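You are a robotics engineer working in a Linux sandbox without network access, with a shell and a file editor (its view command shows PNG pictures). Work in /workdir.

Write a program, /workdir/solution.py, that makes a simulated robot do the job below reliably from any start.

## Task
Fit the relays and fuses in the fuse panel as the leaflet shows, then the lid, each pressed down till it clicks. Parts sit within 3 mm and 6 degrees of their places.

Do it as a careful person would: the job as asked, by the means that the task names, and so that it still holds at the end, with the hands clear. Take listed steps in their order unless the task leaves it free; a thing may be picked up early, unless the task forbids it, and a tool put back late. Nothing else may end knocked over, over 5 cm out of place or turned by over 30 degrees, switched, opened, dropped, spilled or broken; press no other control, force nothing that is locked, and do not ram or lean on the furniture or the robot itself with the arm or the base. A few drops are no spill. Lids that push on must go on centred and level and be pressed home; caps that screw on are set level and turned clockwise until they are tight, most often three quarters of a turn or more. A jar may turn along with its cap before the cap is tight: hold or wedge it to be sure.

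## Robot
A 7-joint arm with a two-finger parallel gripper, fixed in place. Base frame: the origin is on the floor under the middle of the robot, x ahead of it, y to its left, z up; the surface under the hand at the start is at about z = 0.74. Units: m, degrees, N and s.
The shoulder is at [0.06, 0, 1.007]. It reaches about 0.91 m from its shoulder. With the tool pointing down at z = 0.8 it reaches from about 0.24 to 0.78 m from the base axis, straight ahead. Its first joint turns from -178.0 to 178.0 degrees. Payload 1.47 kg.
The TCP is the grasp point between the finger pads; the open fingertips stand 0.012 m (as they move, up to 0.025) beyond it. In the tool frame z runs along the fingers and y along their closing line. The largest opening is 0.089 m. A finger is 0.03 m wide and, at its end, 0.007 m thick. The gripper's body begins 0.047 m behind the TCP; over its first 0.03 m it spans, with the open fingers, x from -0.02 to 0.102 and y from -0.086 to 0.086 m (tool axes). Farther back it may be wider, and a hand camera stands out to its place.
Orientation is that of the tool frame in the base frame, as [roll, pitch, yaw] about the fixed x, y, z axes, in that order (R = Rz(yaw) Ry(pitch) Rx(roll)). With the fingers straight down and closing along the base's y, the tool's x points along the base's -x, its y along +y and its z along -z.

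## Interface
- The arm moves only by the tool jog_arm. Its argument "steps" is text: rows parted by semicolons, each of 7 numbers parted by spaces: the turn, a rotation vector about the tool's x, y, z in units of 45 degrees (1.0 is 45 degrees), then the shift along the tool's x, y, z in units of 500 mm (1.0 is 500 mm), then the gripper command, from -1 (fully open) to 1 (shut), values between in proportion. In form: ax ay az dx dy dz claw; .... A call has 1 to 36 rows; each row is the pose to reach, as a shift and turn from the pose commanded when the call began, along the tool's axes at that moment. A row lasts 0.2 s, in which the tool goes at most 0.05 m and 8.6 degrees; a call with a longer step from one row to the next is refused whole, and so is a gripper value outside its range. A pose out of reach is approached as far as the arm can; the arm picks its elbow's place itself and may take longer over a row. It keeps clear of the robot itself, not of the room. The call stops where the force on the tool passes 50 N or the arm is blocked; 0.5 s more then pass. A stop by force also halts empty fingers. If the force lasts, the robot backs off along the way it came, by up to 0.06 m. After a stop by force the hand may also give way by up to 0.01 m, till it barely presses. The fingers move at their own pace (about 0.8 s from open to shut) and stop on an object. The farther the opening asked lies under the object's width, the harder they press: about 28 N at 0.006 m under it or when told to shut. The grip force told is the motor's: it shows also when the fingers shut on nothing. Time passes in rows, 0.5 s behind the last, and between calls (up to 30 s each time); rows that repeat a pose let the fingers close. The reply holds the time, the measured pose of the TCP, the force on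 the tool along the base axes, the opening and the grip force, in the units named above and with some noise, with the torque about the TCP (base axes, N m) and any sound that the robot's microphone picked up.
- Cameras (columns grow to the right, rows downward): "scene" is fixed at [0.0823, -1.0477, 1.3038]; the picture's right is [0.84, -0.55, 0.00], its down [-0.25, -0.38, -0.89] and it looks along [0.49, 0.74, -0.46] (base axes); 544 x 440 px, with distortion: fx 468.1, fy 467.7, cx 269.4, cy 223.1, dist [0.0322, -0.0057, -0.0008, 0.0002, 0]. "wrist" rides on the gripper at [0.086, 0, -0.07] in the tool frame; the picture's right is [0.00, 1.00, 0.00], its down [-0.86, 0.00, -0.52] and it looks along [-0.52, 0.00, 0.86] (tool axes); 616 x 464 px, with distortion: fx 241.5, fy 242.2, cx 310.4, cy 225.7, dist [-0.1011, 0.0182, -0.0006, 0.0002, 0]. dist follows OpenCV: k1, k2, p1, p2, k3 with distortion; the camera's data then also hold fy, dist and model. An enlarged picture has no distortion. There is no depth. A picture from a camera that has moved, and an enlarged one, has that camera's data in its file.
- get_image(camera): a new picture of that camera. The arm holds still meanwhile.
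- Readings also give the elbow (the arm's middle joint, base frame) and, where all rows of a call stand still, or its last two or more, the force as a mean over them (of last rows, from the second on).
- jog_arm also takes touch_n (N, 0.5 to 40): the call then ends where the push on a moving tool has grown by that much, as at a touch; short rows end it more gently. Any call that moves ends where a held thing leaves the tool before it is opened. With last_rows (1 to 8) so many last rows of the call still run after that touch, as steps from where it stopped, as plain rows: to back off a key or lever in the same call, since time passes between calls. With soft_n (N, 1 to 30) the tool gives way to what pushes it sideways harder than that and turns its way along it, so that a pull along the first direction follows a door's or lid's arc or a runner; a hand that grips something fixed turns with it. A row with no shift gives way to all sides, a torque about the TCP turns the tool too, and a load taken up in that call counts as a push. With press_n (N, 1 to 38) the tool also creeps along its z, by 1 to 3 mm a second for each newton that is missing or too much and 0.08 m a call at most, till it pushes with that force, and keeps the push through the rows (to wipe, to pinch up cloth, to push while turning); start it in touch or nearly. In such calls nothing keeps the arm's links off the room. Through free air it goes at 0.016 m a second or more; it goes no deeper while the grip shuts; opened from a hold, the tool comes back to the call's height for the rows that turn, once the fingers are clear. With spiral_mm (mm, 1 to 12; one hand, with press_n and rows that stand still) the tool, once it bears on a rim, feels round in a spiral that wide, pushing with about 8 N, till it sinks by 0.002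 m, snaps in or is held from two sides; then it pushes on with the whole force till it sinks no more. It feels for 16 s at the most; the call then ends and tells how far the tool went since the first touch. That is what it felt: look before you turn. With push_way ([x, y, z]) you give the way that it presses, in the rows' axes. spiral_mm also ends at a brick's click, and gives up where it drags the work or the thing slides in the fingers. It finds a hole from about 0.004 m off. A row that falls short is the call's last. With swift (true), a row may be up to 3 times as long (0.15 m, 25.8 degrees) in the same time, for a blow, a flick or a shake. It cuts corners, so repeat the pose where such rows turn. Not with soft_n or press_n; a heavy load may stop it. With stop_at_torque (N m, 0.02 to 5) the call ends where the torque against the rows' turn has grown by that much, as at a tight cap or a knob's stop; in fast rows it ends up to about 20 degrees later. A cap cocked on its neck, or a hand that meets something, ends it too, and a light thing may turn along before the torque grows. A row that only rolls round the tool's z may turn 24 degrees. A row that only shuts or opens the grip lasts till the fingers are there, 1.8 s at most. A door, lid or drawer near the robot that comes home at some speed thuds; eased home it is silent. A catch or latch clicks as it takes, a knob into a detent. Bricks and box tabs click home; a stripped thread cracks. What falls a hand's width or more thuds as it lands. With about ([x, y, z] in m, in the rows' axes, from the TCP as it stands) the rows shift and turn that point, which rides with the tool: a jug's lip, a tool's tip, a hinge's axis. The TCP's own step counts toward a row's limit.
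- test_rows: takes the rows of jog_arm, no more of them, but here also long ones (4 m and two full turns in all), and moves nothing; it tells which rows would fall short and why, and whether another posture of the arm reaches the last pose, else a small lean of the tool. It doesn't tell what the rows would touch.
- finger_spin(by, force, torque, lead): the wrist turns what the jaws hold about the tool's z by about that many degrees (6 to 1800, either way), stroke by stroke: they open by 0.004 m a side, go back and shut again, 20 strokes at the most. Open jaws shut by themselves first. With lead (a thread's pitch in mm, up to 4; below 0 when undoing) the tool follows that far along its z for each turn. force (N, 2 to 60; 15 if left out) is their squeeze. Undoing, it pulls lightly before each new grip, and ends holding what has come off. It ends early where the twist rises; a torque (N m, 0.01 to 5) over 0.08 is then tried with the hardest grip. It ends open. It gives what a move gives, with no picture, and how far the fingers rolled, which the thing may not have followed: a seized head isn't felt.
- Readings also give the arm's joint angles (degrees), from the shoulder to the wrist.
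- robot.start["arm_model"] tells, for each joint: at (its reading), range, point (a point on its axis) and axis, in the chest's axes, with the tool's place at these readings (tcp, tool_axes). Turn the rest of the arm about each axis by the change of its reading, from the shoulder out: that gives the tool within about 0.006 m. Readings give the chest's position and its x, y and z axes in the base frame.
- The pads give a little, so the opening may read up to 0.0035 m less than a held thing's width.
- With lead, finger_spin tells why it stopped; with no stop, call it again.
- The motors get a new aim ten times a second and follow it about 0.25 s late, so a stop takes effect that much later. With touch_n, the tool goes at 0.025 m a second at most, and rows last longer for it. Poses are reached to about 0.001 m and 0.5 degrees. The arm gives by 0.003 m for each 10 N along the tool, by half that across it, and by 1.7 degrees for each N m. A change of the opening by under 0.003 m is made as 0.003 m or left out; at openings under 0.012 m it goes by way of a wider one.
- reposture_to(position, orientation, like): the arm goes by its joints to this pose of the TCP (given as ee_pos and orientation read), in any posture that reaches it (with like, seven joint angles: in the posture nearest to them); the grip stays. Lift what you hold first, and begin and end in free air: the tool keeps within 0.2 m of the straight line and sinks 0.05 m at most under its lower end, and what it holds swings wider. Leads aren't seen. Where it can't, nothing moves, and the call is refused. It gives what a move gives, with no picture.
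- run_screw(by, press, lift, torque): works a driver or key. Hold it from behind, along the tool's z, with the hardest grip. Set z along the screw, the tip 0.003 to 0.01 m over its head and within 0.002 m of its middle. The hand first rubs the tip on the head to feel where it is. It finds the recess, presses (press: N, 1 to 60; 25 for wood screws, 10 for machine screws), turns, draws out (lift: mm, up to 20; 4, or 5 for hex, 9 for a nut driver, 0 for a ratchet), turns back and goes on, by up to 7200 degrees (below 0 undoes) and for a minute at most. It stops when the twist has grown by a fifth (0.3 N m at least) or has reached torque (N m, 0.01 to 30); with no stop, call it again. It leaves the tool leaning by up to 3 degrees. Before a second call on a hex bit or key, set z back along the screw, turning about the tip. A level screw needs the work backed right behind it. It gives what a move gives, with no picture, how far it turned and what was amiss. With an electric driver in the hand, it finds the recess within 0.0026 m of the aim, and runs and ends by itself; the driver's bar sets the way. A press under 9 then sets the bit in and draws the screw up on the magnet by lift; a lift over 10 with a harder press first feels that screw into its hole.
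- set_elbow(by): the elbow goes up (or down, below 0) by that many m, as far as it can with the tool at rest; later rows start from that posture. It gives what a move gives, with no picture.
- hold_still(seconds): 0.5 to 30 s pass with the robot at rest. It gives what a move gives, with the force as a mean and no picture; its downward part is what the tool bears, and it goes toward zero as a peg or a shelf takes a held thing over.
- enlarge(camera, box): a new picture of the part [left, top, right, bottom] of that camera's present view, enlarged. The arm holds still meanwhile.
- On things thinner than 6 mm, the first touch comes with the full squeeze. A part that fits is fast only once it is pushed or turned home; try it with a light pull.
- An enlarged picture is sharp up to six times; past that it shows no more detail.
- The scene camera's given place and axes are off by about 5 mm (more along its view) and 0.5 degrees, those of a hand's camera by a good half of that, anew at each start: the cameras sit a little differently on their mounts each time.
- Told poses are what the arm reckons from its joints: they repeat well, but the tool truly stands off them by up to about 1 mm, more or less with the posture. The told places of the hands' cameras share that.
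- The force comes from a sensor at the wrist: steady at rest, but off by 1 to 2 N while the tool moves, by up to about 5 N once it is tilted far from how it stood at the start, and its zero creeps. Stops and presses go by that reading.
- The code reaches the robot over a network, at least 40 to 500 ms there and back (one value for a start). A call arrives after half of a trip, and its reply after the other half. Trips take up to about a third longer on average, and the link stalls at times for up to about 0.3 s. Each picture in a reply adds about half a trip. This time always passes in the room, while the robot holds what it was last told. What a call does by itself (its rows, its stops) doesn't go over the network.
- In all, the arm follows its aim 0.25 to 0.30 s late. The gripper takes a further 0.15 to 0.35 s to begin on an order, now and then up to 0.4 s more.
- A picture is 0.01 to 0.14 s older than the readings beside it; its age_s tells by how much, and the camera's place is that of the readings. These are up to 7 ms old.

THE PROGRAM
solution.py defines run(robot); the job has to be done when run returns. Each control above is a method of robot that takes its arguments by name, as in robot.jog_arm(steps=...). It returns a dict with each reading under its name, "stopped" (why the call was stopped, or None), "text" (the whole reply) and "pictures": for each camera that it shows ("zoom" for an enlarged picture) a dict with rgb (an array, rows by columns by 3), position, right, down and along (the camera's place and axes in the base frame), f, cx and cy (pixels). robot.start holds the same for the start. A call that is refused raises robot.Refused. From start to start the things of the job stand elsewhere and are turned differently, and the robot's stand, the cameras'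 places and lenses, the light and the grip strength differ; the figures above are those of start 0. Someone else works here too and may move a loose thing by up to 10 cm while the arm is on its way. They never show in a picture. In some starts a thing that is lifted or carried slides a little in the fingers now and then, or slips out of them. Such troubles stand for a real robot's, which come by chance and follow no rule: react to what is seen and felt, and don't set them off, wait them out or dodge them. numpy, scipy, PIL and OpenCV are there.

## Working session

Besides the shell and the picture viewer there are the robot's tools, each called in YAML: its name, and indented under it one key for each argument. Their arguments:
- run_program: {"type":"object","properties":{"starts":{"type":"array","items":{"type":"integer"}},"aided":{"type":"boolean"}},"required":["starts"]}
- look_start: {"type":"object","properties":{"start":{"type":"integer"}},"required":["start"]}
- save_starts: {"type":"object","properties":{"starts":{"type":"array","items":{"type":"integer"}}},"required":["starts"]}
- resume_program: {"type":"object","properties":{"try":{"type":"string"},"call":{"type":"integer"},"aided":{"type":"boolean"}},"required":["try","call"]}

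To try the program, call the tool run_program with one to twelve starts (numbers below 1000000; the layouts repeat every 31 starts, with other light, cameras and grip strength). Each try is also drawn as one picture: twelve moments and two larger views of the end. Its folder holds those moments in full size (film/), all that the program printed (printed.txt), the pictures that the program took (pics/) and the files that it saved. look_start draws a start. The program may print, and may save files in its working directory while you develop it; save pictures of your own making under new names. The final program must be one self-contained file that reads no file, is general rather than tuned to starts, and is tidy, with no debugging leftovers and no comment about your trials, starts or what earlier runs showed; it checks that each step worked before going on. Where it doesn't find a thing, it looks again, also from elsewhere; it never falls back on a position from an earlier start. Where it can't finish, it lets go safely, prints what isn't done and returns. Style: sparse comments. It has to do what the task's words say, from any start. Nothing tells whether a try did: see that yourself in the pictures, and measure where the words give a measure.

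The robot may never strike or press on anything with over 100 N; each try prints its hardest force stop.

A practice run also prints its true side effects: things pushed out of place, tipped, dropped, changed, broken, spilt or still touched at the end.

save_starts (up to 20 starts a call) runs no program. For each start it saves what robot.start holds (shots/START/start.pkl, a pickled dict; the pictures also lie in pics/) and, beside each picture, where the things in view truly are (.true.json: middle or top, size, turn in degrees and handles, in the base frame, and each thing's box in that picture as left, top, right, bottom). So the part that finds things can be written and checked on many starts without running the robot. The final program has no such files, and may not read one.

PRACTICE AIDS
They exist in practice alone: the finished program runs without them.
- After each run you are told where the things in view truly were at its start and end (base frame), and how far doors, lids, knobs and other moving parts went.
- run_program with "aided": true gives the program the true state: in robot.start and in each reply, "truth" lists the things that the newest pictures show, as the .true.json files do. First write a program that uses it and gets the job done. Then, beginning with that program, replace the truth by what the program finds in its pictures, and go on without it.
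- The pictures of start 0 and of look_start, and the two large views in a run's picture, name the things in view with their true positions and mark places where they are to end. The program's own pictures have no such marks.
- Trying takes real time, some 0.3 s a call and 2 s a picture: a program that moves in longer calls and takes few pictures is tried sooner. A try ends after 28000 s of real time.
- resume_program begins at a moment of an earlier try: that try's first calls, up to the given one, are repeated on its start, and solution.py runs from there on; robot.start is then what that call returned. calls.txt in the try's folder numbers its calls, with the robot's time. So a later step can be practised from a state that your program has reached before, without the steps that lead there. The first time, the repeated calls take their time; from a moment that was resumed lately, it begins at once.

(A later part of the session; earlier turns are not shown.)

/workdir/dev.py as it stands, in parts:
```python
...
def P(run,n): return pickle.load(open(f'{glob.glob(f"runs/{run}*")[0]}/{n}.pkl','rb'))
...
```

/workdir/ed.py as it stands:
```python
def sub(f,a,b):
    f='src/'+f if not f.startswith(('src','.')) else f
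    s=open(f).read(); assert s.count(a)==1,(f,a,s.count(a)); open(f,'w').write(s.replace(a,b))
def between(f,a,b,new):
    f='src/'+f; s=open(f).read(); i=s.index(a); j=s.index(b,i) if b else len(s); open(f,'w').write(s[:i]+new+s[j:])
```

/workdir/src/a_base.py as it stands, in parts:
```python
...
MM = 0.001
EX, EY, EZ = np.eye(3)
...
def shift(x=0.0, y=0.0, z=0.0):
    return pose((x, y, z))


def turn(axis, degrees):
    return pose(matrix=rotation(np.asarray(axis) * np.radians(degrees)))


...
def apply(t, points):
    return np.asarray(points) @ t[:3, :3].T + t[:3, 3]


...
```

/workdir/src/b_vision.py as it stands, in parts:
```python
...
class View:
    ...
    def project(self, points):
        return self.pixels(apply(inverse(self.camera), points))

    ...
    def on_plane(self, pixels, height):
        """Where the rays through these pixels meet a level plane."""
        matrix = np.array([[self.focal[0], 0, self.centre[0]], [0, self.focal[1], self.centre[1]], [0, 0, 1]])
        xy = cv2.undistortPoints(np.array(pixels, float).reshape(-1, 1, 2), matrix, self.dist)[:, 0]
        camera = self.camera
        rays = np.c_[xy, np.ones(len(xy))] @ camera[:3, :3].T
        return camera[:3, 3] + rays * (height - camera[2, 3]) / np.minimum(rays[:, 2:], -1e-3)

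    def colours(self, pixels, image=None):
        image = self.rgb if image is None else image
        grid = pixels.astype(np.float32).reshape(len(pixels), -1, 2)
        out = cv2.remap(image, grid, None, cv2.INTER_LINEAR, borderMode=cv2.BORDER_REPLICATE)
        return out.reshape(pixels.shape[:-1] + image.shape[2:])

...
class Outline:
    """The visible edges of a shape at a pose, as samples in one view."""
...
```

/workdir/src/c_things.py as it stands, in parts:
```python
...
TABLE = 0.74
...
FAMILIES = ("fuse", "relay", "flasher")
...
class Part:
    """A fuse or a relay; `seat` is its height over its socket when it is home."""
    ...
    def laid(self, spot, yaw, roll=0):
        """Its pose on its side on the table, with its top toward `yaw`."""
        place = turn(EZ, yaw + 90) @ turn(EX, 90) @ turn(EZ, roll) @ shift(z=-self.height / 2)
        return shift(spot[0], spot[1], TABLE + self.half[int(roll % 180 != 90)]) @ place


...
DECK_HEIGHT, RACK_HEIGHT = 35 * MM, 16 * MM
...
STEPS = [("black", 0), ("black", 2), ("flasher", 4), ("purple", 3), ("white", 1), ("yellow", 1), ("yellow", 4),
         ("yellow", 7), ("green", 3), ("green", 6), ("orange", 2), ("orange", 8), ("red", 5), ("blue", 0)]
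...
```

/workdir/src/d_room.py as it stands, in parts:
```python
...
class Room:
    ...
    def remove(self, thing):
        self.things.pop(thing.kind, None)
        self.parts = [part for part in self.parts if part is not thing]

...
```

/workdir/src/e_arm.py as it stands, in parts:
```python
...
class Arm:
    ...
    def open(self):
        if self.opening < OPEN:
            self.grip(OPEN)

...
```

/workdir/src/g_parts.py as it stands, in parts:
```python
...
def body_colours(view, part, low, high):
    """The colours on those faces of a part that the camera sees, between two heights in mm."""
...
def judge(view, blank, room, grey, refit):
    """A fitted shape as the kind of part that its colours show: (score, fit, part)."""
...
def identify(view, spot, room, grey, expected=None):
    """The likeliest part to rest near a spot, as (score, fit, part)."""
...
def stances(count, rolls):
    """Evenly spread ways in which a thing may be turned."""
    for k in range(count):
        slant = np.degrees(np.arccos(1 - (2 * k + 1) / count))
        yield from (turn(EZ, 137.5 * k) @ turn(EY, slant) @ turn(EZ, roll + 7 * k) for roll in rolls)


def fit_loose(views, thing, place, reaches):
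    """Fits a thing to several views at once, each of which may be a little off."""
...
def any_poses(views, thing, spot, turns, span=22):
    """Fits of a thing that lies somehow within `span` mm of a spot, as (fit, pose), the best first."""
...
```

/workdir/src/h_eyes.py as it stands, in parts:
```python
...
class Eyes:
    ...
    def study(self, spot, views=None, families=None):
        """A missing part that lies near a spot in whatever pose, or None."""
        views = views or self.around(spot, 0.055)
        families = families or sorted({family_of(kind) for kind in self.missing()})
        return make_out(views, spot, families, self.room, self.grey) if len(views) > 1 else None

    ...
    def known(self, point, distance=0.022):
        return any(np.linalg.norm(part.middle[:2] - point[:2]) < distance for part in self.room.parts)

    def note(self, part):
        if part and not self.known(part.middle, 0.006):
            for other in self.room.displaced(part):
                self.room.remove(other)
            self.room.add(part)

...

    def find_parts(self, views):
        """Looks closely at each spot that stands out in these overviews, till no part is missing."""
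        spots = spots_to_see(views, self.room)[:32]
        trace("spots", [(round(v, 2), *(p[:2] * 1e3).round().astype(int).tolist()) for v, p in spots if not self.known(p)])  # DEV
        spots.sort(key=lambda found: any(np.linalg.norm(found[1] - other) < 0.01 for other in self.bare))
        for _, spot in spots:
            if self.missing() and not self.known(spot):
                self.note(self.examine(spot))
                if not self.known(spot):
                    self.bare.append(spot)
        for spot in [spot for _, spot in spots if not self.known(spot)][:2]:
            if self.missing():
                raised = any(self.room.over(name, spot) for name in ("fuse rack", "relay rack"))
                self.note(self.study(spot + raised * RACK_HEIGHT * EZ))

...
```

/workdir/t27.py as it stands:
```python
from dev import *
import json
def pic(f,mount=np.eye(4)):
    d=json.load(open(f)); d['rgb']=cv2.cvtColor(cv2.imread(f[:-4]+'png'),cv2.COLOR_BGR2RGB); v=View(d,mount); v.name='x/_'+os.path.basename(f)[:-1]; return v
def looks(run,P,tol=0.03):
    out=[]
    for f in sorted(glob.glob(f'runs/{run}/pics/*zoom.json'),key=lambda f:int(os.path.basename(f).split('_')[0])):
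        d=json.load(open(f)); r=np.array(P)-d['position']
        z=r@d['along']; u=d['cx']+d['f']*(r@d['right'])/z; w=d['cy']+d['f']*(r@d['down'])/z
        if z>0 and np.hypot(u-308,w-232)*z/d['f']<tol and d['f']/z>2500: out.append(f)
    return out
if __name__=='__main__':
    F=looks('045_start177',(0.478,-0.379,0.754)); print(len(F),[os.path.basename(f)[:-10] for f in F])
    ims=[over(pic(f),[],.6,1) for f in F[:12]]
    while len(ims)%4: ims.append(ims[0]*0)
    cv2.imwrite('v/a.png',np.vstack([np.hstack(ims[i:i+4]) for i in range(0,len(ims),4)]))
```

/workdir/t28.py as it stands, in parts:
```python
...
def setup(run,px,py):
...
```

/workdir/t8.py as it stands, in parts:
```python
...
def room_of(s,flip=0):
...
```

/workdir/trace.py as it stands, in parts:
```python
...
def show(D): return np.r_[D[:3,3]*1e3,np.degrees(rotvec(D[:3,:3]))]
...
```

```bash
cd /workdir && cat > t29.py <<'EOF'
from t28 import *
run='045_start177'; mount,room,grey=setup(run,.605,-.25)
F=looks(run,(0.478,-0.379,0.756))
def job(i):
    out=[]
    vs=[pic(f,mount) for f in F[i:i+4]]
    spot=vs[0].on_plane([(307.5,231.5)],TABLE+RACK_HEIGHT)[0]
    s,fit,p=identify(vs[0],spot,room,grey); out.append(f'{i} spot {spot*1e3} one {s:.0f} {fit.support:.2f} {p.kind} {show(p.place)} mid {p.middle*1e3}')
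    mid=tri([(v,(307.5,231.5)) for v in vs[1:]]); views=vs[1:]
    for fam in FAMILIES[1:]:
        blank=Part(fam,None); o=[]
        for _,blank.place in any_poses(views,blank,mid,stances(110,range(0,180,20))):
            view=max(views,key=lambda view: len(Outline(view,blank.shape,blank.place).points))
            o.append(judge(view,blank,room,grey,lambda part: fit_loose(views,part,part.place,(.6,.4))))
        s,fit,p=max(o,key=lambda o:o[0]); out.append(f'    at {mid*1e3} {fam} {s:.0f} {fit.evidence:.0f} {fit.support:.2f} {p.kind} {show(p.place)}')
    return '\n'.join(out)
if __name__=='__main__':
    from multiprocessing import Pool
    with Pool(os.cpu_count()) as P_:
        for r in P_.imap(job,range(0,16,4)): print(r)
EOF
python3 t29.py
```

```text
0 spot [ 480.58 -372.01  756.  ] one 11 0.54 black [ 471.74 -387.32  751.07   -0.05   -0.04  156.94] mid [ 471.73 -387.32  764.57]
    at [ 485.98 -360.48  753.73] relay 108 138 0.69 white [ 480.48 -368.38  755.18   90.69  -18.77  -18.06]
    at [ 485.98 -360.48  753.73] flasher -1006 -6 0.39 flasher [ 482.18 -362.15  754.6   -20.3  -139.4    83.61]
4 spot [ 482.75 -365.91  756.  ] one 32 0.57 flasher [ 478.8  -374.63  753.87  -92.63   -7.42  -44.76] mid [ 485.34 -360.02  753.93]
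    at [ 485.71 -360.11  753.67] relay 105 135 0.68 white [ 480.6  -368.12  755.09   92.08  -19.01  -17.69]
    at [ 485.71 -360.11  753.67] flasher -1008 -8 0.39 flasher [ 481.77 -363.39  755.67  -18.21 -137.15   86.22]
8 spot [ 480.26 -368.67  756.  ] one 12 0.48 flasher [ 476.87 -373.8   753.8    19.31  112.97  111.3 ] mid [ 483.4  -359.19  753.84]
    at [ 485.97 -359.85  754.19] relay 118 148 0.71 white [ 480.48 -368.3   755.19   91.28  -18.82  -17.9 ]
    at [ 485.97 -359.85  754.19] flasher -996 4 0.41 flasher [ 481.71 -363.21  753.8   -21.52 -140.06   82.69]
12 spot [ 483.37 -365.85  756.  ] one 22 0.52 flasher [ 472.99 -371.92  753.9   -91.85   -1.27  -37.58] mid [ 479.29 -357.22  753.99]
    at [ 485.24 -359.78  753.36] relay 102 132 0.68 white [ 480.27 -368.33  755.22   90.54  -18.68  -18.01]
    at [ 485.24 -359.78  753.36] flasher -996 4 0.41 flasher [ 481.85 -362.26  754.86  -20.06 -139.43   83.28]
```

```bash
cd /workdir && grep -n "def identify" -A 14 src/g_parts.py | cut -c1-140; grep -n "def make_out(" -A 14 src/g_parts.py | cut -c1-140; grep -n "def search" -A 22 src/h_eyes.py | cut -c1-140; grep -n "def rest_poses" -A 20 src/g_parts.py | cut -c1-140; cat tr.py; nproc
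```

```text
131:def identify(view, spot, room, grey, expected=None):
132-    """The likeliest part to rest near a spot, as (score, fit, part)."""
133-    found = []
134-    for family in FAMILIES:
135-        blank = Part(family, None)
136-        poses = rest_poses(blank, spot, room)
137-        if expected is not None and expected.fuse == blank.fuse:
138-            poses.append((expected.place, 6))
139-        for _, blank.place in likely_poses(view, blank, poses):
140-            found.append(judge(view, blank, room, grey, lambda part: fit_part(view, part, part.place)))
141-    view.found = [(round(s), p.kind, round(f.support, 2), round(p.place[2, 2]), np.round(f.features, 2)) for s, f, p in sorted(found, ke
142-    return max(found, key=lambda option: option[0])
143-
144-
145-# ------------------------------------------------------ parts in any pose
186:def make_out(views, spot, families, room, grey):
187-    """The part that several views show near a spot, however it leans; or None."""
188-    found = []
189-    for family in families:
190-        blank = Part(family, None)
191-        for _, blank.place in any_poses(views, blank, spot, stances(110, range(0, 180, 20))):
192-            view = max(views, key=lambda view: len(Outline(view, blank.shape, blank.place).points))
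193-            found.append(judge(view, blank, room, grey, lambda part: fit_loose(views, part, part.place, (0.6, 0.4))))
194-    found.sort(key=lambda option: -option[0])
195-    trace("make_out", spot * 1e3, [(round(s), p.kind, round(f.support, 2), round(p.place[2, 2], 2)) for s, f, p in found[:3]], found and
196-    for k, view in enumerate(views): keep(f"study{k}", view, *[(p.kind, p.place) for _, _, p in found[:1]], spot=spot, families=families
197-    return next((part for score, fit, part in found[:1] if score > 15 * len(views) and fit.support > 0.55), None)
198-
199-
200-def make_out_lid(views, spot, yaw):
271:    def search(self, afresh=False):
272-        """Looks for what is missing; if that fails, or `afresh`, it trusts no loose part's place."""
273-        room = self.room
274-        for attempt in range(len(OUTLOOKS) + 1):
275-            if afresh:
276-                room.parts = []
277-            for name in CATCHES:
278-                if self.missing() and (afresh or attempt == 0):
279-                    self.find_strays(name)
280-            lid = room.things.get("lid")
281-            if self.missing() or lid is None:
282-                views = self.find_things(("lid",))
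283-                if lid is not None:
284-                    room.things.setdefault("lid", lid)
285-                self.find_parts(views)
286-            if not self.missing():
287-                return
288-            afresh = attempt == 1
289-
290-    def survey(self):
291-        views = self.find_things(FIXTURES)
292-        if len(self.room.things) < len(FIXTURES):
293-            raise Failed("not found: " + ", ".join(name for name in FIXTURES if name not in self.room.things))
43:def rest_poses(part, spot, room):
44-    """The ways a part can rest near a spot, as (pose, how far to search in mm)."""
45-    level, rolls = TABLE, range(0, 180, 30 if part.round else 90)
46-    found = []
47-    for name, seats in (("fuse rack", RACK_SLOTS), ("relay rack", RACK_PAIRS)):
48-        rack = room.things[name]
49-        if part.fuse == (name == "fuse rack"):
50-            found += [(rack @ seat, 3) for seat in seats if np.linalg.norm((rack @ seat)[:2, 3] - spot[:2]) < 0.03]
51-        if room.over(name, spot):
52-            level += RACK_HEIGHT
53-    found += [(shift(z=level - TABLE) @ part.laid(spot, yaw, roll), 15) for yaw in range(0, 360, 10) for roll in rolls]
54-    ends = [shift(z=part.height) @ turn(EX, 180)]
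55-    if not part.fuse:
56-        ends.append(shift(z=part.blade))
57-    elif level > TABLE:
58-        ends.append(np.eye(4))
59-    found += [(shift(*spot[:2], level) @ turn(EZ, yaw) @ end, 15) for yaw in range(0, 180, 10) for end in ends]
60-    return found
61-
62-
63-def fit_part(view, part, place):
import json,pickle,numpy as np
def truth(s):
    a=json.load(open(f'shots/{s}/pics/000_wrist.true.json'))['things']; b=json.load(open(f'shots/{s}/pics/000_scene.true.json'))['things']
    out=list(a)
    for t in b:
        if not any(t['centre']==u['centre'] for u in out): out.append(t)
    return out
if __name__=='__main__':
  for s in range(33):
    d=pickle.load(open(f'shots/{s}/start.pkl','rb'))
    T=truth(s)
    print('==',s,len(T),d['ee_pos'],d['orientation'],d['joint angles'],'f',d['pictures']['wrist']['f'], d['pictures']['wrist']['rgb'].shape)
    print('  '+'; '.join(f"{t['name'].split()[0]}{'R' if 'relay' in t['name'] else ''} {t['centre'][0]:.2f},{t['centre'][1]:.2f}"+(f" z{t['centre'][2]} tilt{t['tilt']}" if abs(t['tilt']-90)>3 and 'lid' not in t['name'] else '')+(f" yaw{t['yaw']} z{t['foot_top_z']}" if 'lid' in t['name'] else '') for t in sorted(T,key=lambda t:t['name'][::-1])))
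2
```

```bash
cd /workdir && cat > e15.py <<'EOF'
from ed import *
sub('g_parts.py','''    found += [(shift(z=level - TABLE) @ part.laid(spot, yaw, roll), 15) for yaw in range(0, 360, 10) for roll in rolls]
''','''    found += [(shift(z=level - TABLE) @ part.laid(spot, yaw, roll), 24 if part.round else 15)
              for yaw in range(0, 360, 10) for roll in rolls]
''')
sub('g_parts.py','''    for family in families:
        blank = Part(family, None)
        for _, blank.place in any_poses(views, blank, spot, stances(110, range(0, 180, 20))):
            view = max(views, key=lambda view: len(Outline(view, blank.shape, blank.place).points))
            found.append(judge(view, blank, room, grey, lambda part: fit_loose(views, part, part.place, (0.6, 0.4))))
    found.sort(key=lambda option: -option[0])
''','''
    def refit(part):
        return fit_loose(views, part, part.place, (0.6, 0.4))

    for _ in range(2):
        for family in families:
            blank = Part(family, None)
            for _, blank.place in any_poses(views, blank, spot, stances(110, range(0, 180, 20))):
                view = max(views, key=lambda view: len(Outline(view, blank.shape, blank.place).points))
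                found.append(judge(view, blank, room, grey, refit))
        found.sort(key=lambda option: -option[0])
        if not found or found[0][0] < 0 or np.linalg.norm(found[0][2].middle - spot) < 10 * MM:
            break
        spot = found[0][2].middle
''')
sub('h_eyes.py','''    def find_parts(self, views):''','''    def surplus(self):
        """The loose parts of those kinds that were found too often."""
        wanted = [kind for kind, _ in STEPS]
        found = [part.kind for part in self.room.parts + self.room.seated]
        return [part for part in self.room.parts if found.count(part.kind) > wanted.count(part.kind)]

    def find_parts(self, views):''')
sub('h_eyes.py','''        for spot in [spot for _, spot in spots if not self.known(spot)][:2]:
''','''        for part in self.surplus():
            self.room.remove(part)
            self.note(self.study(part.middle, families=FAMILIES))
        for spot in [spot for _, spot in spots if not self.known(spot)][:2]:
''')
EOF
python3 e15.py; cat > t30.py <<'EOF'
from t28 import *
from t8 import room_of
import sys,re
def hue_of(view,part,grey):
    body,base=body_colours(view,part,9,19),body_colours(view,part,1.5,4.5); tint=np.median(body,axis=0)/grey
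    ring=view.colours(view.project([part.middle+apply(turn(EZ,a),0.036*EX) for a in range(0,360,6)]))
    return (np.degrees(np.arctan2(3**.5*(tint[1]-tint[2]),2*tint[0]-tint[1]-tint[2])),np.ptp(tint)/tint.max(),
      np.median(body.mean(1))/np.sqrt(np.median(ring.mean(1))*grey.mean()),np.percentile(body.mean(1),80)/np.median(base.mean(1)))
def job(run):
    s=int(run.split('start')[1])%31; R=room_of(s); P=R.things['panel']
    mount,room,grey=setup(run,*P[:2,3]); out=[]
    for t in R.parts:
        F=[f for f in looks(run,t.middle,.022) if int(os.path.basename(f).split('_')[0])<260]
        if not F: out.append((run,t.kind,None)); continue
        v=pic(F[0],mount); spot=v.on_plane([(307.5,231.5)],TABLE+RACK_HEIGHT)[0]
        sc,fit,p=identify(v,spot,room,grey)
        out.append((run,t.kind,p.kind,sc,fit.support,np.linalg.norm((spot-t.middle)[:2])*1e3,np.linalg.norm(p.middle-t.middle)*1e3,*hue_of(v,p,grey),os.path.basename(F[0])))
    return out
if __name__=='__main__':
    from multiprocessing import Pool
    runs=[os.path.basename(d) for n in ('037','038','044','045') for d in sorted(glob.glob(f'runs/{n}*'))]
    with Pool(2) as P_: A=sum(P_.map(job,runs,1),[])
    pickle.dump(A,open(sys.argv[1],'wb'))
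EOF
sed -i 's/np.round(f.features, 2)/0/' src/g_parts.py; time python3 t30.py id_new.pkl
```

```text
Still running in the background as job /tmp/bash_jobs.1000/84fb402a6174 (pid 11205).
```

```bash
cd /workdir; ls /tmp/bash_jobs.1000/84fb402a6174; cat /tmp/bash_jobs.1000/84fb402a6174/rc; tail -5 /tmp/bash_jobs.1000/84fb402a6174/stderr; tail -20 /tmp/bash_jobs.1000/84fb402a6174/stdout; ls -la id_new.pkl; cmp solution.py old/final_b.py && echo same; cat t30.py; cat e15.py
```

```text
pid
rc
stderr
stdout
waiter
1
IndexError: list index out of range

real	11m28.988s
user	21m27.829s
sys	0m3.980s
same
from t28 import *
from t8 import room_of
import sys,re
def hue_of(view,part,grey):
    body,base=body_colours(view,part,9,19),body_colours(view,part,1.5,4.5); tint=np.median(body,axis=0)/grey
    ring=view.colours(view.project([part.middle+apply(turn(EZ,a),0.036*EX) for a in range(0,360,6)]))
    return (np.degrees(np.arctan2(3**.5*(tint[1]-tint[2]),2*tint[0]-tint[1]-tint[2])),np.ptp(tint)/tint.max(),
      np.median(body.mean(1))/np.sqrt(np.median(ring.mean(1))*grey.mean()),np.percentile(body.mean(1),80)/np.median(base.mean(1)))
def job(run):
    s=int(run.split('start')[1])%31; R=room_of(s); P=R.things['panel']
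    mount,room,grey=setup(run,*P[:2,3]); out=[]
    for t in R.parts:
        F=[f for f in looks(run,t.middle,.022) if int(os.path.basename(f).split('_')[0])<260]
        if not F: out.append((run,t.kind,None)); continue
        v=pic(F[0],mount); spot=v.on_plane([(307.5,231.5)],TABLE+RACK_HEIGHT)[0]
        sc,fit,p=identify(v,spot,room,grey)
        out.append((run,t.kind,p.kind,sc,fit.support,np.linalg.norm((spot-t.middle)[:2])*1e3,np.linalg.norm(p.middle-t.middle)*1e3,*hue_of(v,p,grey),os.path.basename(F[0])))
    return out
if __name__=='__main__':
    from multiprocessing import Pool
    runs=[os.path.basename(d) for n in ('037','038','044','045') for d in sorted(glob.glob(f'runs/{n}*'))]
    with Pool(2) as P_: A=sum(P_.map(job,runs,1),[])
    pickle.dump(A,open(sys.argv[1],'wb'))
from ed import *
sub('g_parts.py','''    found += [(shift(z=level - TABLE) @ part.laid(spot, yaw, roll), 15) for yaw in range(0, 360, 10) for roll in rolls]
''','''    found += [(shift(z=level - TABLE) @ part.laid(spot, yaw, roll), 24 if part.round else 15)
              for yaw in range(0, 360, 10) for roll in rolls]
''')
sub('g_parts.py','''    for family in families:
        blank = Part(family, None)
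        for _, blank.place in any_poses(views, blank, spot, stances(110, range(0, 180, 20))):
            view = max(views, key=lambda view: len(Outline(view, blank.shape, blank.place).points))
            found.append(judge(view, blank, room, grey, lambda part: fit_loose(views, part, part.place, (0.6, 0.4))))
    found.sort(key=lambda option: -option[0])
''','''
    def refit(part):
        return fit_loose(views, part, part.place, (0.6, 0.4))

    for _ in range(2):
        for family in families:
            blank = Part(family, None)
            for _, blank.place in any_poses(views, blank, spot, stances(110, range(0, 180, 20))):
                view = max(views, key=lambda view: len(Outline(view, blank.shape, blank.place).points))
                found.append(judge(view, blank, room, grey, refit))
        found.sort(key=lambda option: -option[0])
        if not found or found[0][0] < 0 or np.linalg.norm(found[0][2].middle - spot) < 10 * MM:
            break
        spot = found[0][2].middle
''')
sub('h_eyes.py','''    def find_parts(self, views):''','''    def surplus(self):
        """The loose parts of those kinds that were found too often."""
        wanted = [kind for kind, _ in STEPS]
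        found = [part.kind for part in self.room.parts + self.room.seated]
        return [part for part in self.room.parts if found.count(part.kind) > wanted.count(part.kind)]

    def find_parts(self, views):''')
sub('h_eyes.py','''        for spot in [spot for _, spot in spots if not self.known(spot)][:2]:
''','''        for part in self.surplus():
            self.room.remove(part)
            self.note(self.study(part.middle, families=FAMILIES))
        for spot in [spot for _, spot in spots if not self.known(spot)][:2]:
''')ls: cannot access 'id_new.pkl': No such file or directory
```

```bash
cd /workdir; ls; wc -l src/* solution.py; diff -r src old/src_043
```

```text
build.py
cal0.992.pkl
cal0.996.pkl
cal0.pkl
cal1.0.pkl
dev.py
e1.py
e10.py
e11.py
e12.py
e13.py
e14.py
e15.py
e2.py
e3.py
e4.py
e5.py
e6.py
e7.py
e8.py
e9.py
ed.py
ev.sh
ex2.py
ex3.py
ex4.py
ex5.py
ex6.py
ex7.py
ex8.py
explore.py
h1.py
h2.py
h3.py
h4.py
inject.py
lg.sh
lib0.py
lint.py
m1.py
m2.py
m3.py
m4.py
m5.py
m6.py
mont.py
ok.py
old
panels.pkl
pics
rooms14.pkl
runs
shots
solution.py
src
start0
t1.py
t10.py
t11.py
t12.py
t13.py
t14.py
t15.py
t16.py
t17.py
t18.py
t19.py
t2.py
t20.py
t21.py
t22.py
t23.py
t24.py
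t25.py
t26.py
t27.py
t28.py
t29.py
t3.py
t30.py
t4.py
t5.py
t6.py
t7.py
t8.py
t9.py
tr.py
trace.py
v
   209 src/a_base.py
   338 src/b_vision.py
   162 src/c_things.py
    81 src/d_room.py
   252 src/e_arm.py
   132 src/f_finding.py
   246 src/g_parts.py
   306 src/h_eyes.py
   255 src/i_plans.py
   299 src/j_hands.py
   113 src/z_job.py
  2330 solution.py
  4723 total
diff -r src/g_parts.py old/src_043/g_parts.py
53,54c53
<     found += [(shift(z=level - TABLE) @ part.laid(spot, yaw, roll), 24 if part.round else 15)
<               for yaw in range(0, 360, 10) for roll in rolls]
---
>     found += [(shift(z=level - TABLE) @ part.laid(spot, yaw, roll), 15) for yaw in range(0, 360, 10) for roll in rolls]
142c141
<     view.found = [(round(s), p.kind, round(f.support, 2), round(p.place[2, 2]), 0) for s, f, p in sorted(found, key=lambda f: -f[0])]  # DEV
---
>     view.found = [(round(s), p.kind, round(f.support, 2), round(p.place[2, 2]), np.round(f.features, 2)) for s, f, p in sorted(found, key=lambda f: -f[0])]  # DEV
190,203c189,194
< 
<     def refit(part):
<         return fit_loose(views, part, part.place, (0.6, 0.4))
< 
<     for _ in range(2):
<         for family in families:
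<             blank = Part(family, None)
<             for _, blank.place in any_poses(views, blank, spot, stances(110, range(0, 180, 20))):
<                 view = max(views, key=lambda view: len(Outline(view, blank.shape, blank.place).points))
<                 found.append(judge(view, blank, room, grey, refit))
<         found.sort(key=lambda option: -option[0])
<         if not found or found[0][0] < 0 or np.linalg.norm(found[0][2].middle - spot) < 10 * MM:
<             break
<         spot = found[0][2].middle
---
>     for family in families:
>         blank = Part(family, None)
>         for _, blank.place in any_poses(views, blank, spot, stances(110, range(0, 180, 20))):
>             view = max(views, key=lambda view: len(Outline(view, blank.shape, blank.place).points))
>             found.append(judge(view, blank, room, grey, lambda part: fit_loose(views, part, part.place, (0.6, 0.4))))
>     found.sort(key=lambda option: -option[0])
diff -r src/h_eyes.py old/src_043/h_eyes.py
256,261d255
<     def surplus(self):
<         """The loose parts of those kinds that were found too often."""
<         wanted = [kind for kind, _ in STEPS]
<         found = [part.kind for part in self.room.parts + self.room.seated]
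<         return [part for part in self.room.parts if found.count(part.kind) > wanted.count(part.kind)]
< 
272,274d265
<         for part in self.surplus():
<             self.room.remove(part)
<             self.note(self.study(part.middle, families=FAMILIES))
```

```bash
cd /workdir; cat /tmp/bash_jobs.1000/84fb402a6174/stderr; cat t28.py; cat t29.py
```

```text
multiprocessing.pool.RemoteTraceback: 
"""
Traceback (most recent call last):
  File "/workdir/t30.py", line 11, in job
    mount,room,grey=setup(run,*P[:2,3]); out=[]
                    ~~~~~^^^^^^^^^^^^^^
  File "/workdir/t28.py", line 8, in setup
    mount,P=calibrate(S); room=Room()
            ~~~~~~~~~^^^
  File "/workdir/src/f_finding.py", line 117, in calibrate
    first = sightings[0][1]
            ~~~~~~~~~^^^
IndexError: list index out of range
"""

The above exception was the direct cause of the following exception:

Traceback (most recent call last):
  File "/workdir/t30.py", line 22, in <module>
    with Pool(2) as P_: A=sum(P_.map(job,runs,1),[])
                              ~~~~~~^^^^^^^^^^^^
IndexError: list index out of range

real	11m28.988s
user	21m27.829s
sys	0m3.980s
from t27 import *
def files(run,kind): return sorted(glob.glob(f'runs/{run}/pics/*{kind}.json'),key=lambda f:int(os.path.basename(f).split('_')[0]))
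def setup(run,px,py):
    place=shift(px,py,.775); S=[]
    for f in files(run,'zoom')[:5]:
        v=pic(f); fit,seen=fit_free(v,PANEL,place)
        if fit.support>.7: S.append((v,seen))
    mount,P=calibrate(S); room=Room()
    room.things={'panel':P,'fuse rack':P@shift(-.0192,.2706,-.019),'relay rack':P@shift(-.0743,-.3198,-.019)}
    e=Eyes(None,room); e.balance([pic(f,mount) for f in files(run,'wrist')[1:6]])
    return mount,room,e.grey
if __name__=='__main__':
    run='045_start177'; mount,room,grey=setup(run,.605,-.25); print(show(mount),grey)
    spot=np.array((0.478,-0.379,0.756)); F=looks(run,spot)
    for i in (0,4):
        vs=[pic(f,mount) for f in F[i:i+4]]
        for fam in FAMILIES:
            blank=Part(fam,None)
            out=[]
            for _,blank.place in likely_poses(vs[0],blank,rest_poses(blank,spot,room)):
                s,fit,p=judge(vs[0],blank,room,grey,lambda part: fit_part(vs[0],part,part.place)); out.append((s,fit.evidence,fit.support,p))
            s,ev,su,p=max(out,key=lambda o:o[0]); print('one',fam,'%.0f %.0f %.2f'%(s,ev,su),p.kind,show(p.place),kind_of(vs[0],p,grey))
        for fam in FAMILIES[1:]:
            blank=Part(fam,None); out=[]; views=vs[1:]
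            for _,blank.place in any_poses(views,blank,spot,stances(110,range(0,180,20))):
                view=max(views,key=lambda view: len(Outline(view,blank.shape,blank.place).points))
                s,fit,p=judge(view,blank,room,grey,lambda part: fit_loose(views,part,part.place,(.6,.4))); out.append((s,fit.evidence,fit.support,p,view))
            s,ev,su,p,view=max(out,key=lambda o:o[0]); print('three',fam,'%.0f %.0f %.2f'%(s,ev,su),p.kind,show(p.place),[kind_of(v,p,grey) for v in views],views.index(view))
            if i==0: cv2.imwrite(f'v/{fam}.png',np.hstack([over(v,[(p.kind,p.place)],.7,1) for v in vs]))
    cv2.imwrite('v/a.png',np.vstack([cv2.imread(f'v/{f}.png') for f in FAMILIES[1:]]))
from t28 import *
run='045_start177'; mount,room,grey=setup(run,.605,-.25)
F=looks(run,(0.478,-0.379,0.756))
def job(i):
    out=[]
    vs=[pic(f,mount) for f in F[i:i+4]]
    spot=vs[0].on_plane([(307.5,231.5)],TABLE+RACK_HEIGHT)[0]
    s,fit,p=identify(vs[0],spot,room,grey); out.append(f'{i} spot {spot*1e3} one {s:.0f} {fit.support:.2f} {p.kind} {show(p.place)} mid {p.middle*1e3}')
    mid=tri([(v,(307.5,231.5)) for v in vs[1:]]); views=vs[1:]
    for fam in FAMILIES[1:]:
        blank=Part(fam,None); o=[]
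        for _,blank.place in any_poses(views,blank,mid,stances(110,range(0,180,20))):
            view=max(views,key=lambda view: len(Outline(view,blank.shape,blank.place).points))
            o.append(judge(view,blank,room,grey,lambda part: fit_loose(views,part,part.place,(.6,.4))))
        s,fit,p=max(o,key=lambda o:o[0]); out.append(f'    at {mid*1e3} {fam} {s:.0f} {fit.evidence:.0f} {fit.support:.2f} {p.kind} {show(p.place)}')
    return '\n'.join(out)
if __name__=='__main__':
    from multiprocessing import Pool
    with Pool(os.cpu_count()) as P_:
        for r in P_.imap(job,range(0,16,4)): print(r)
```

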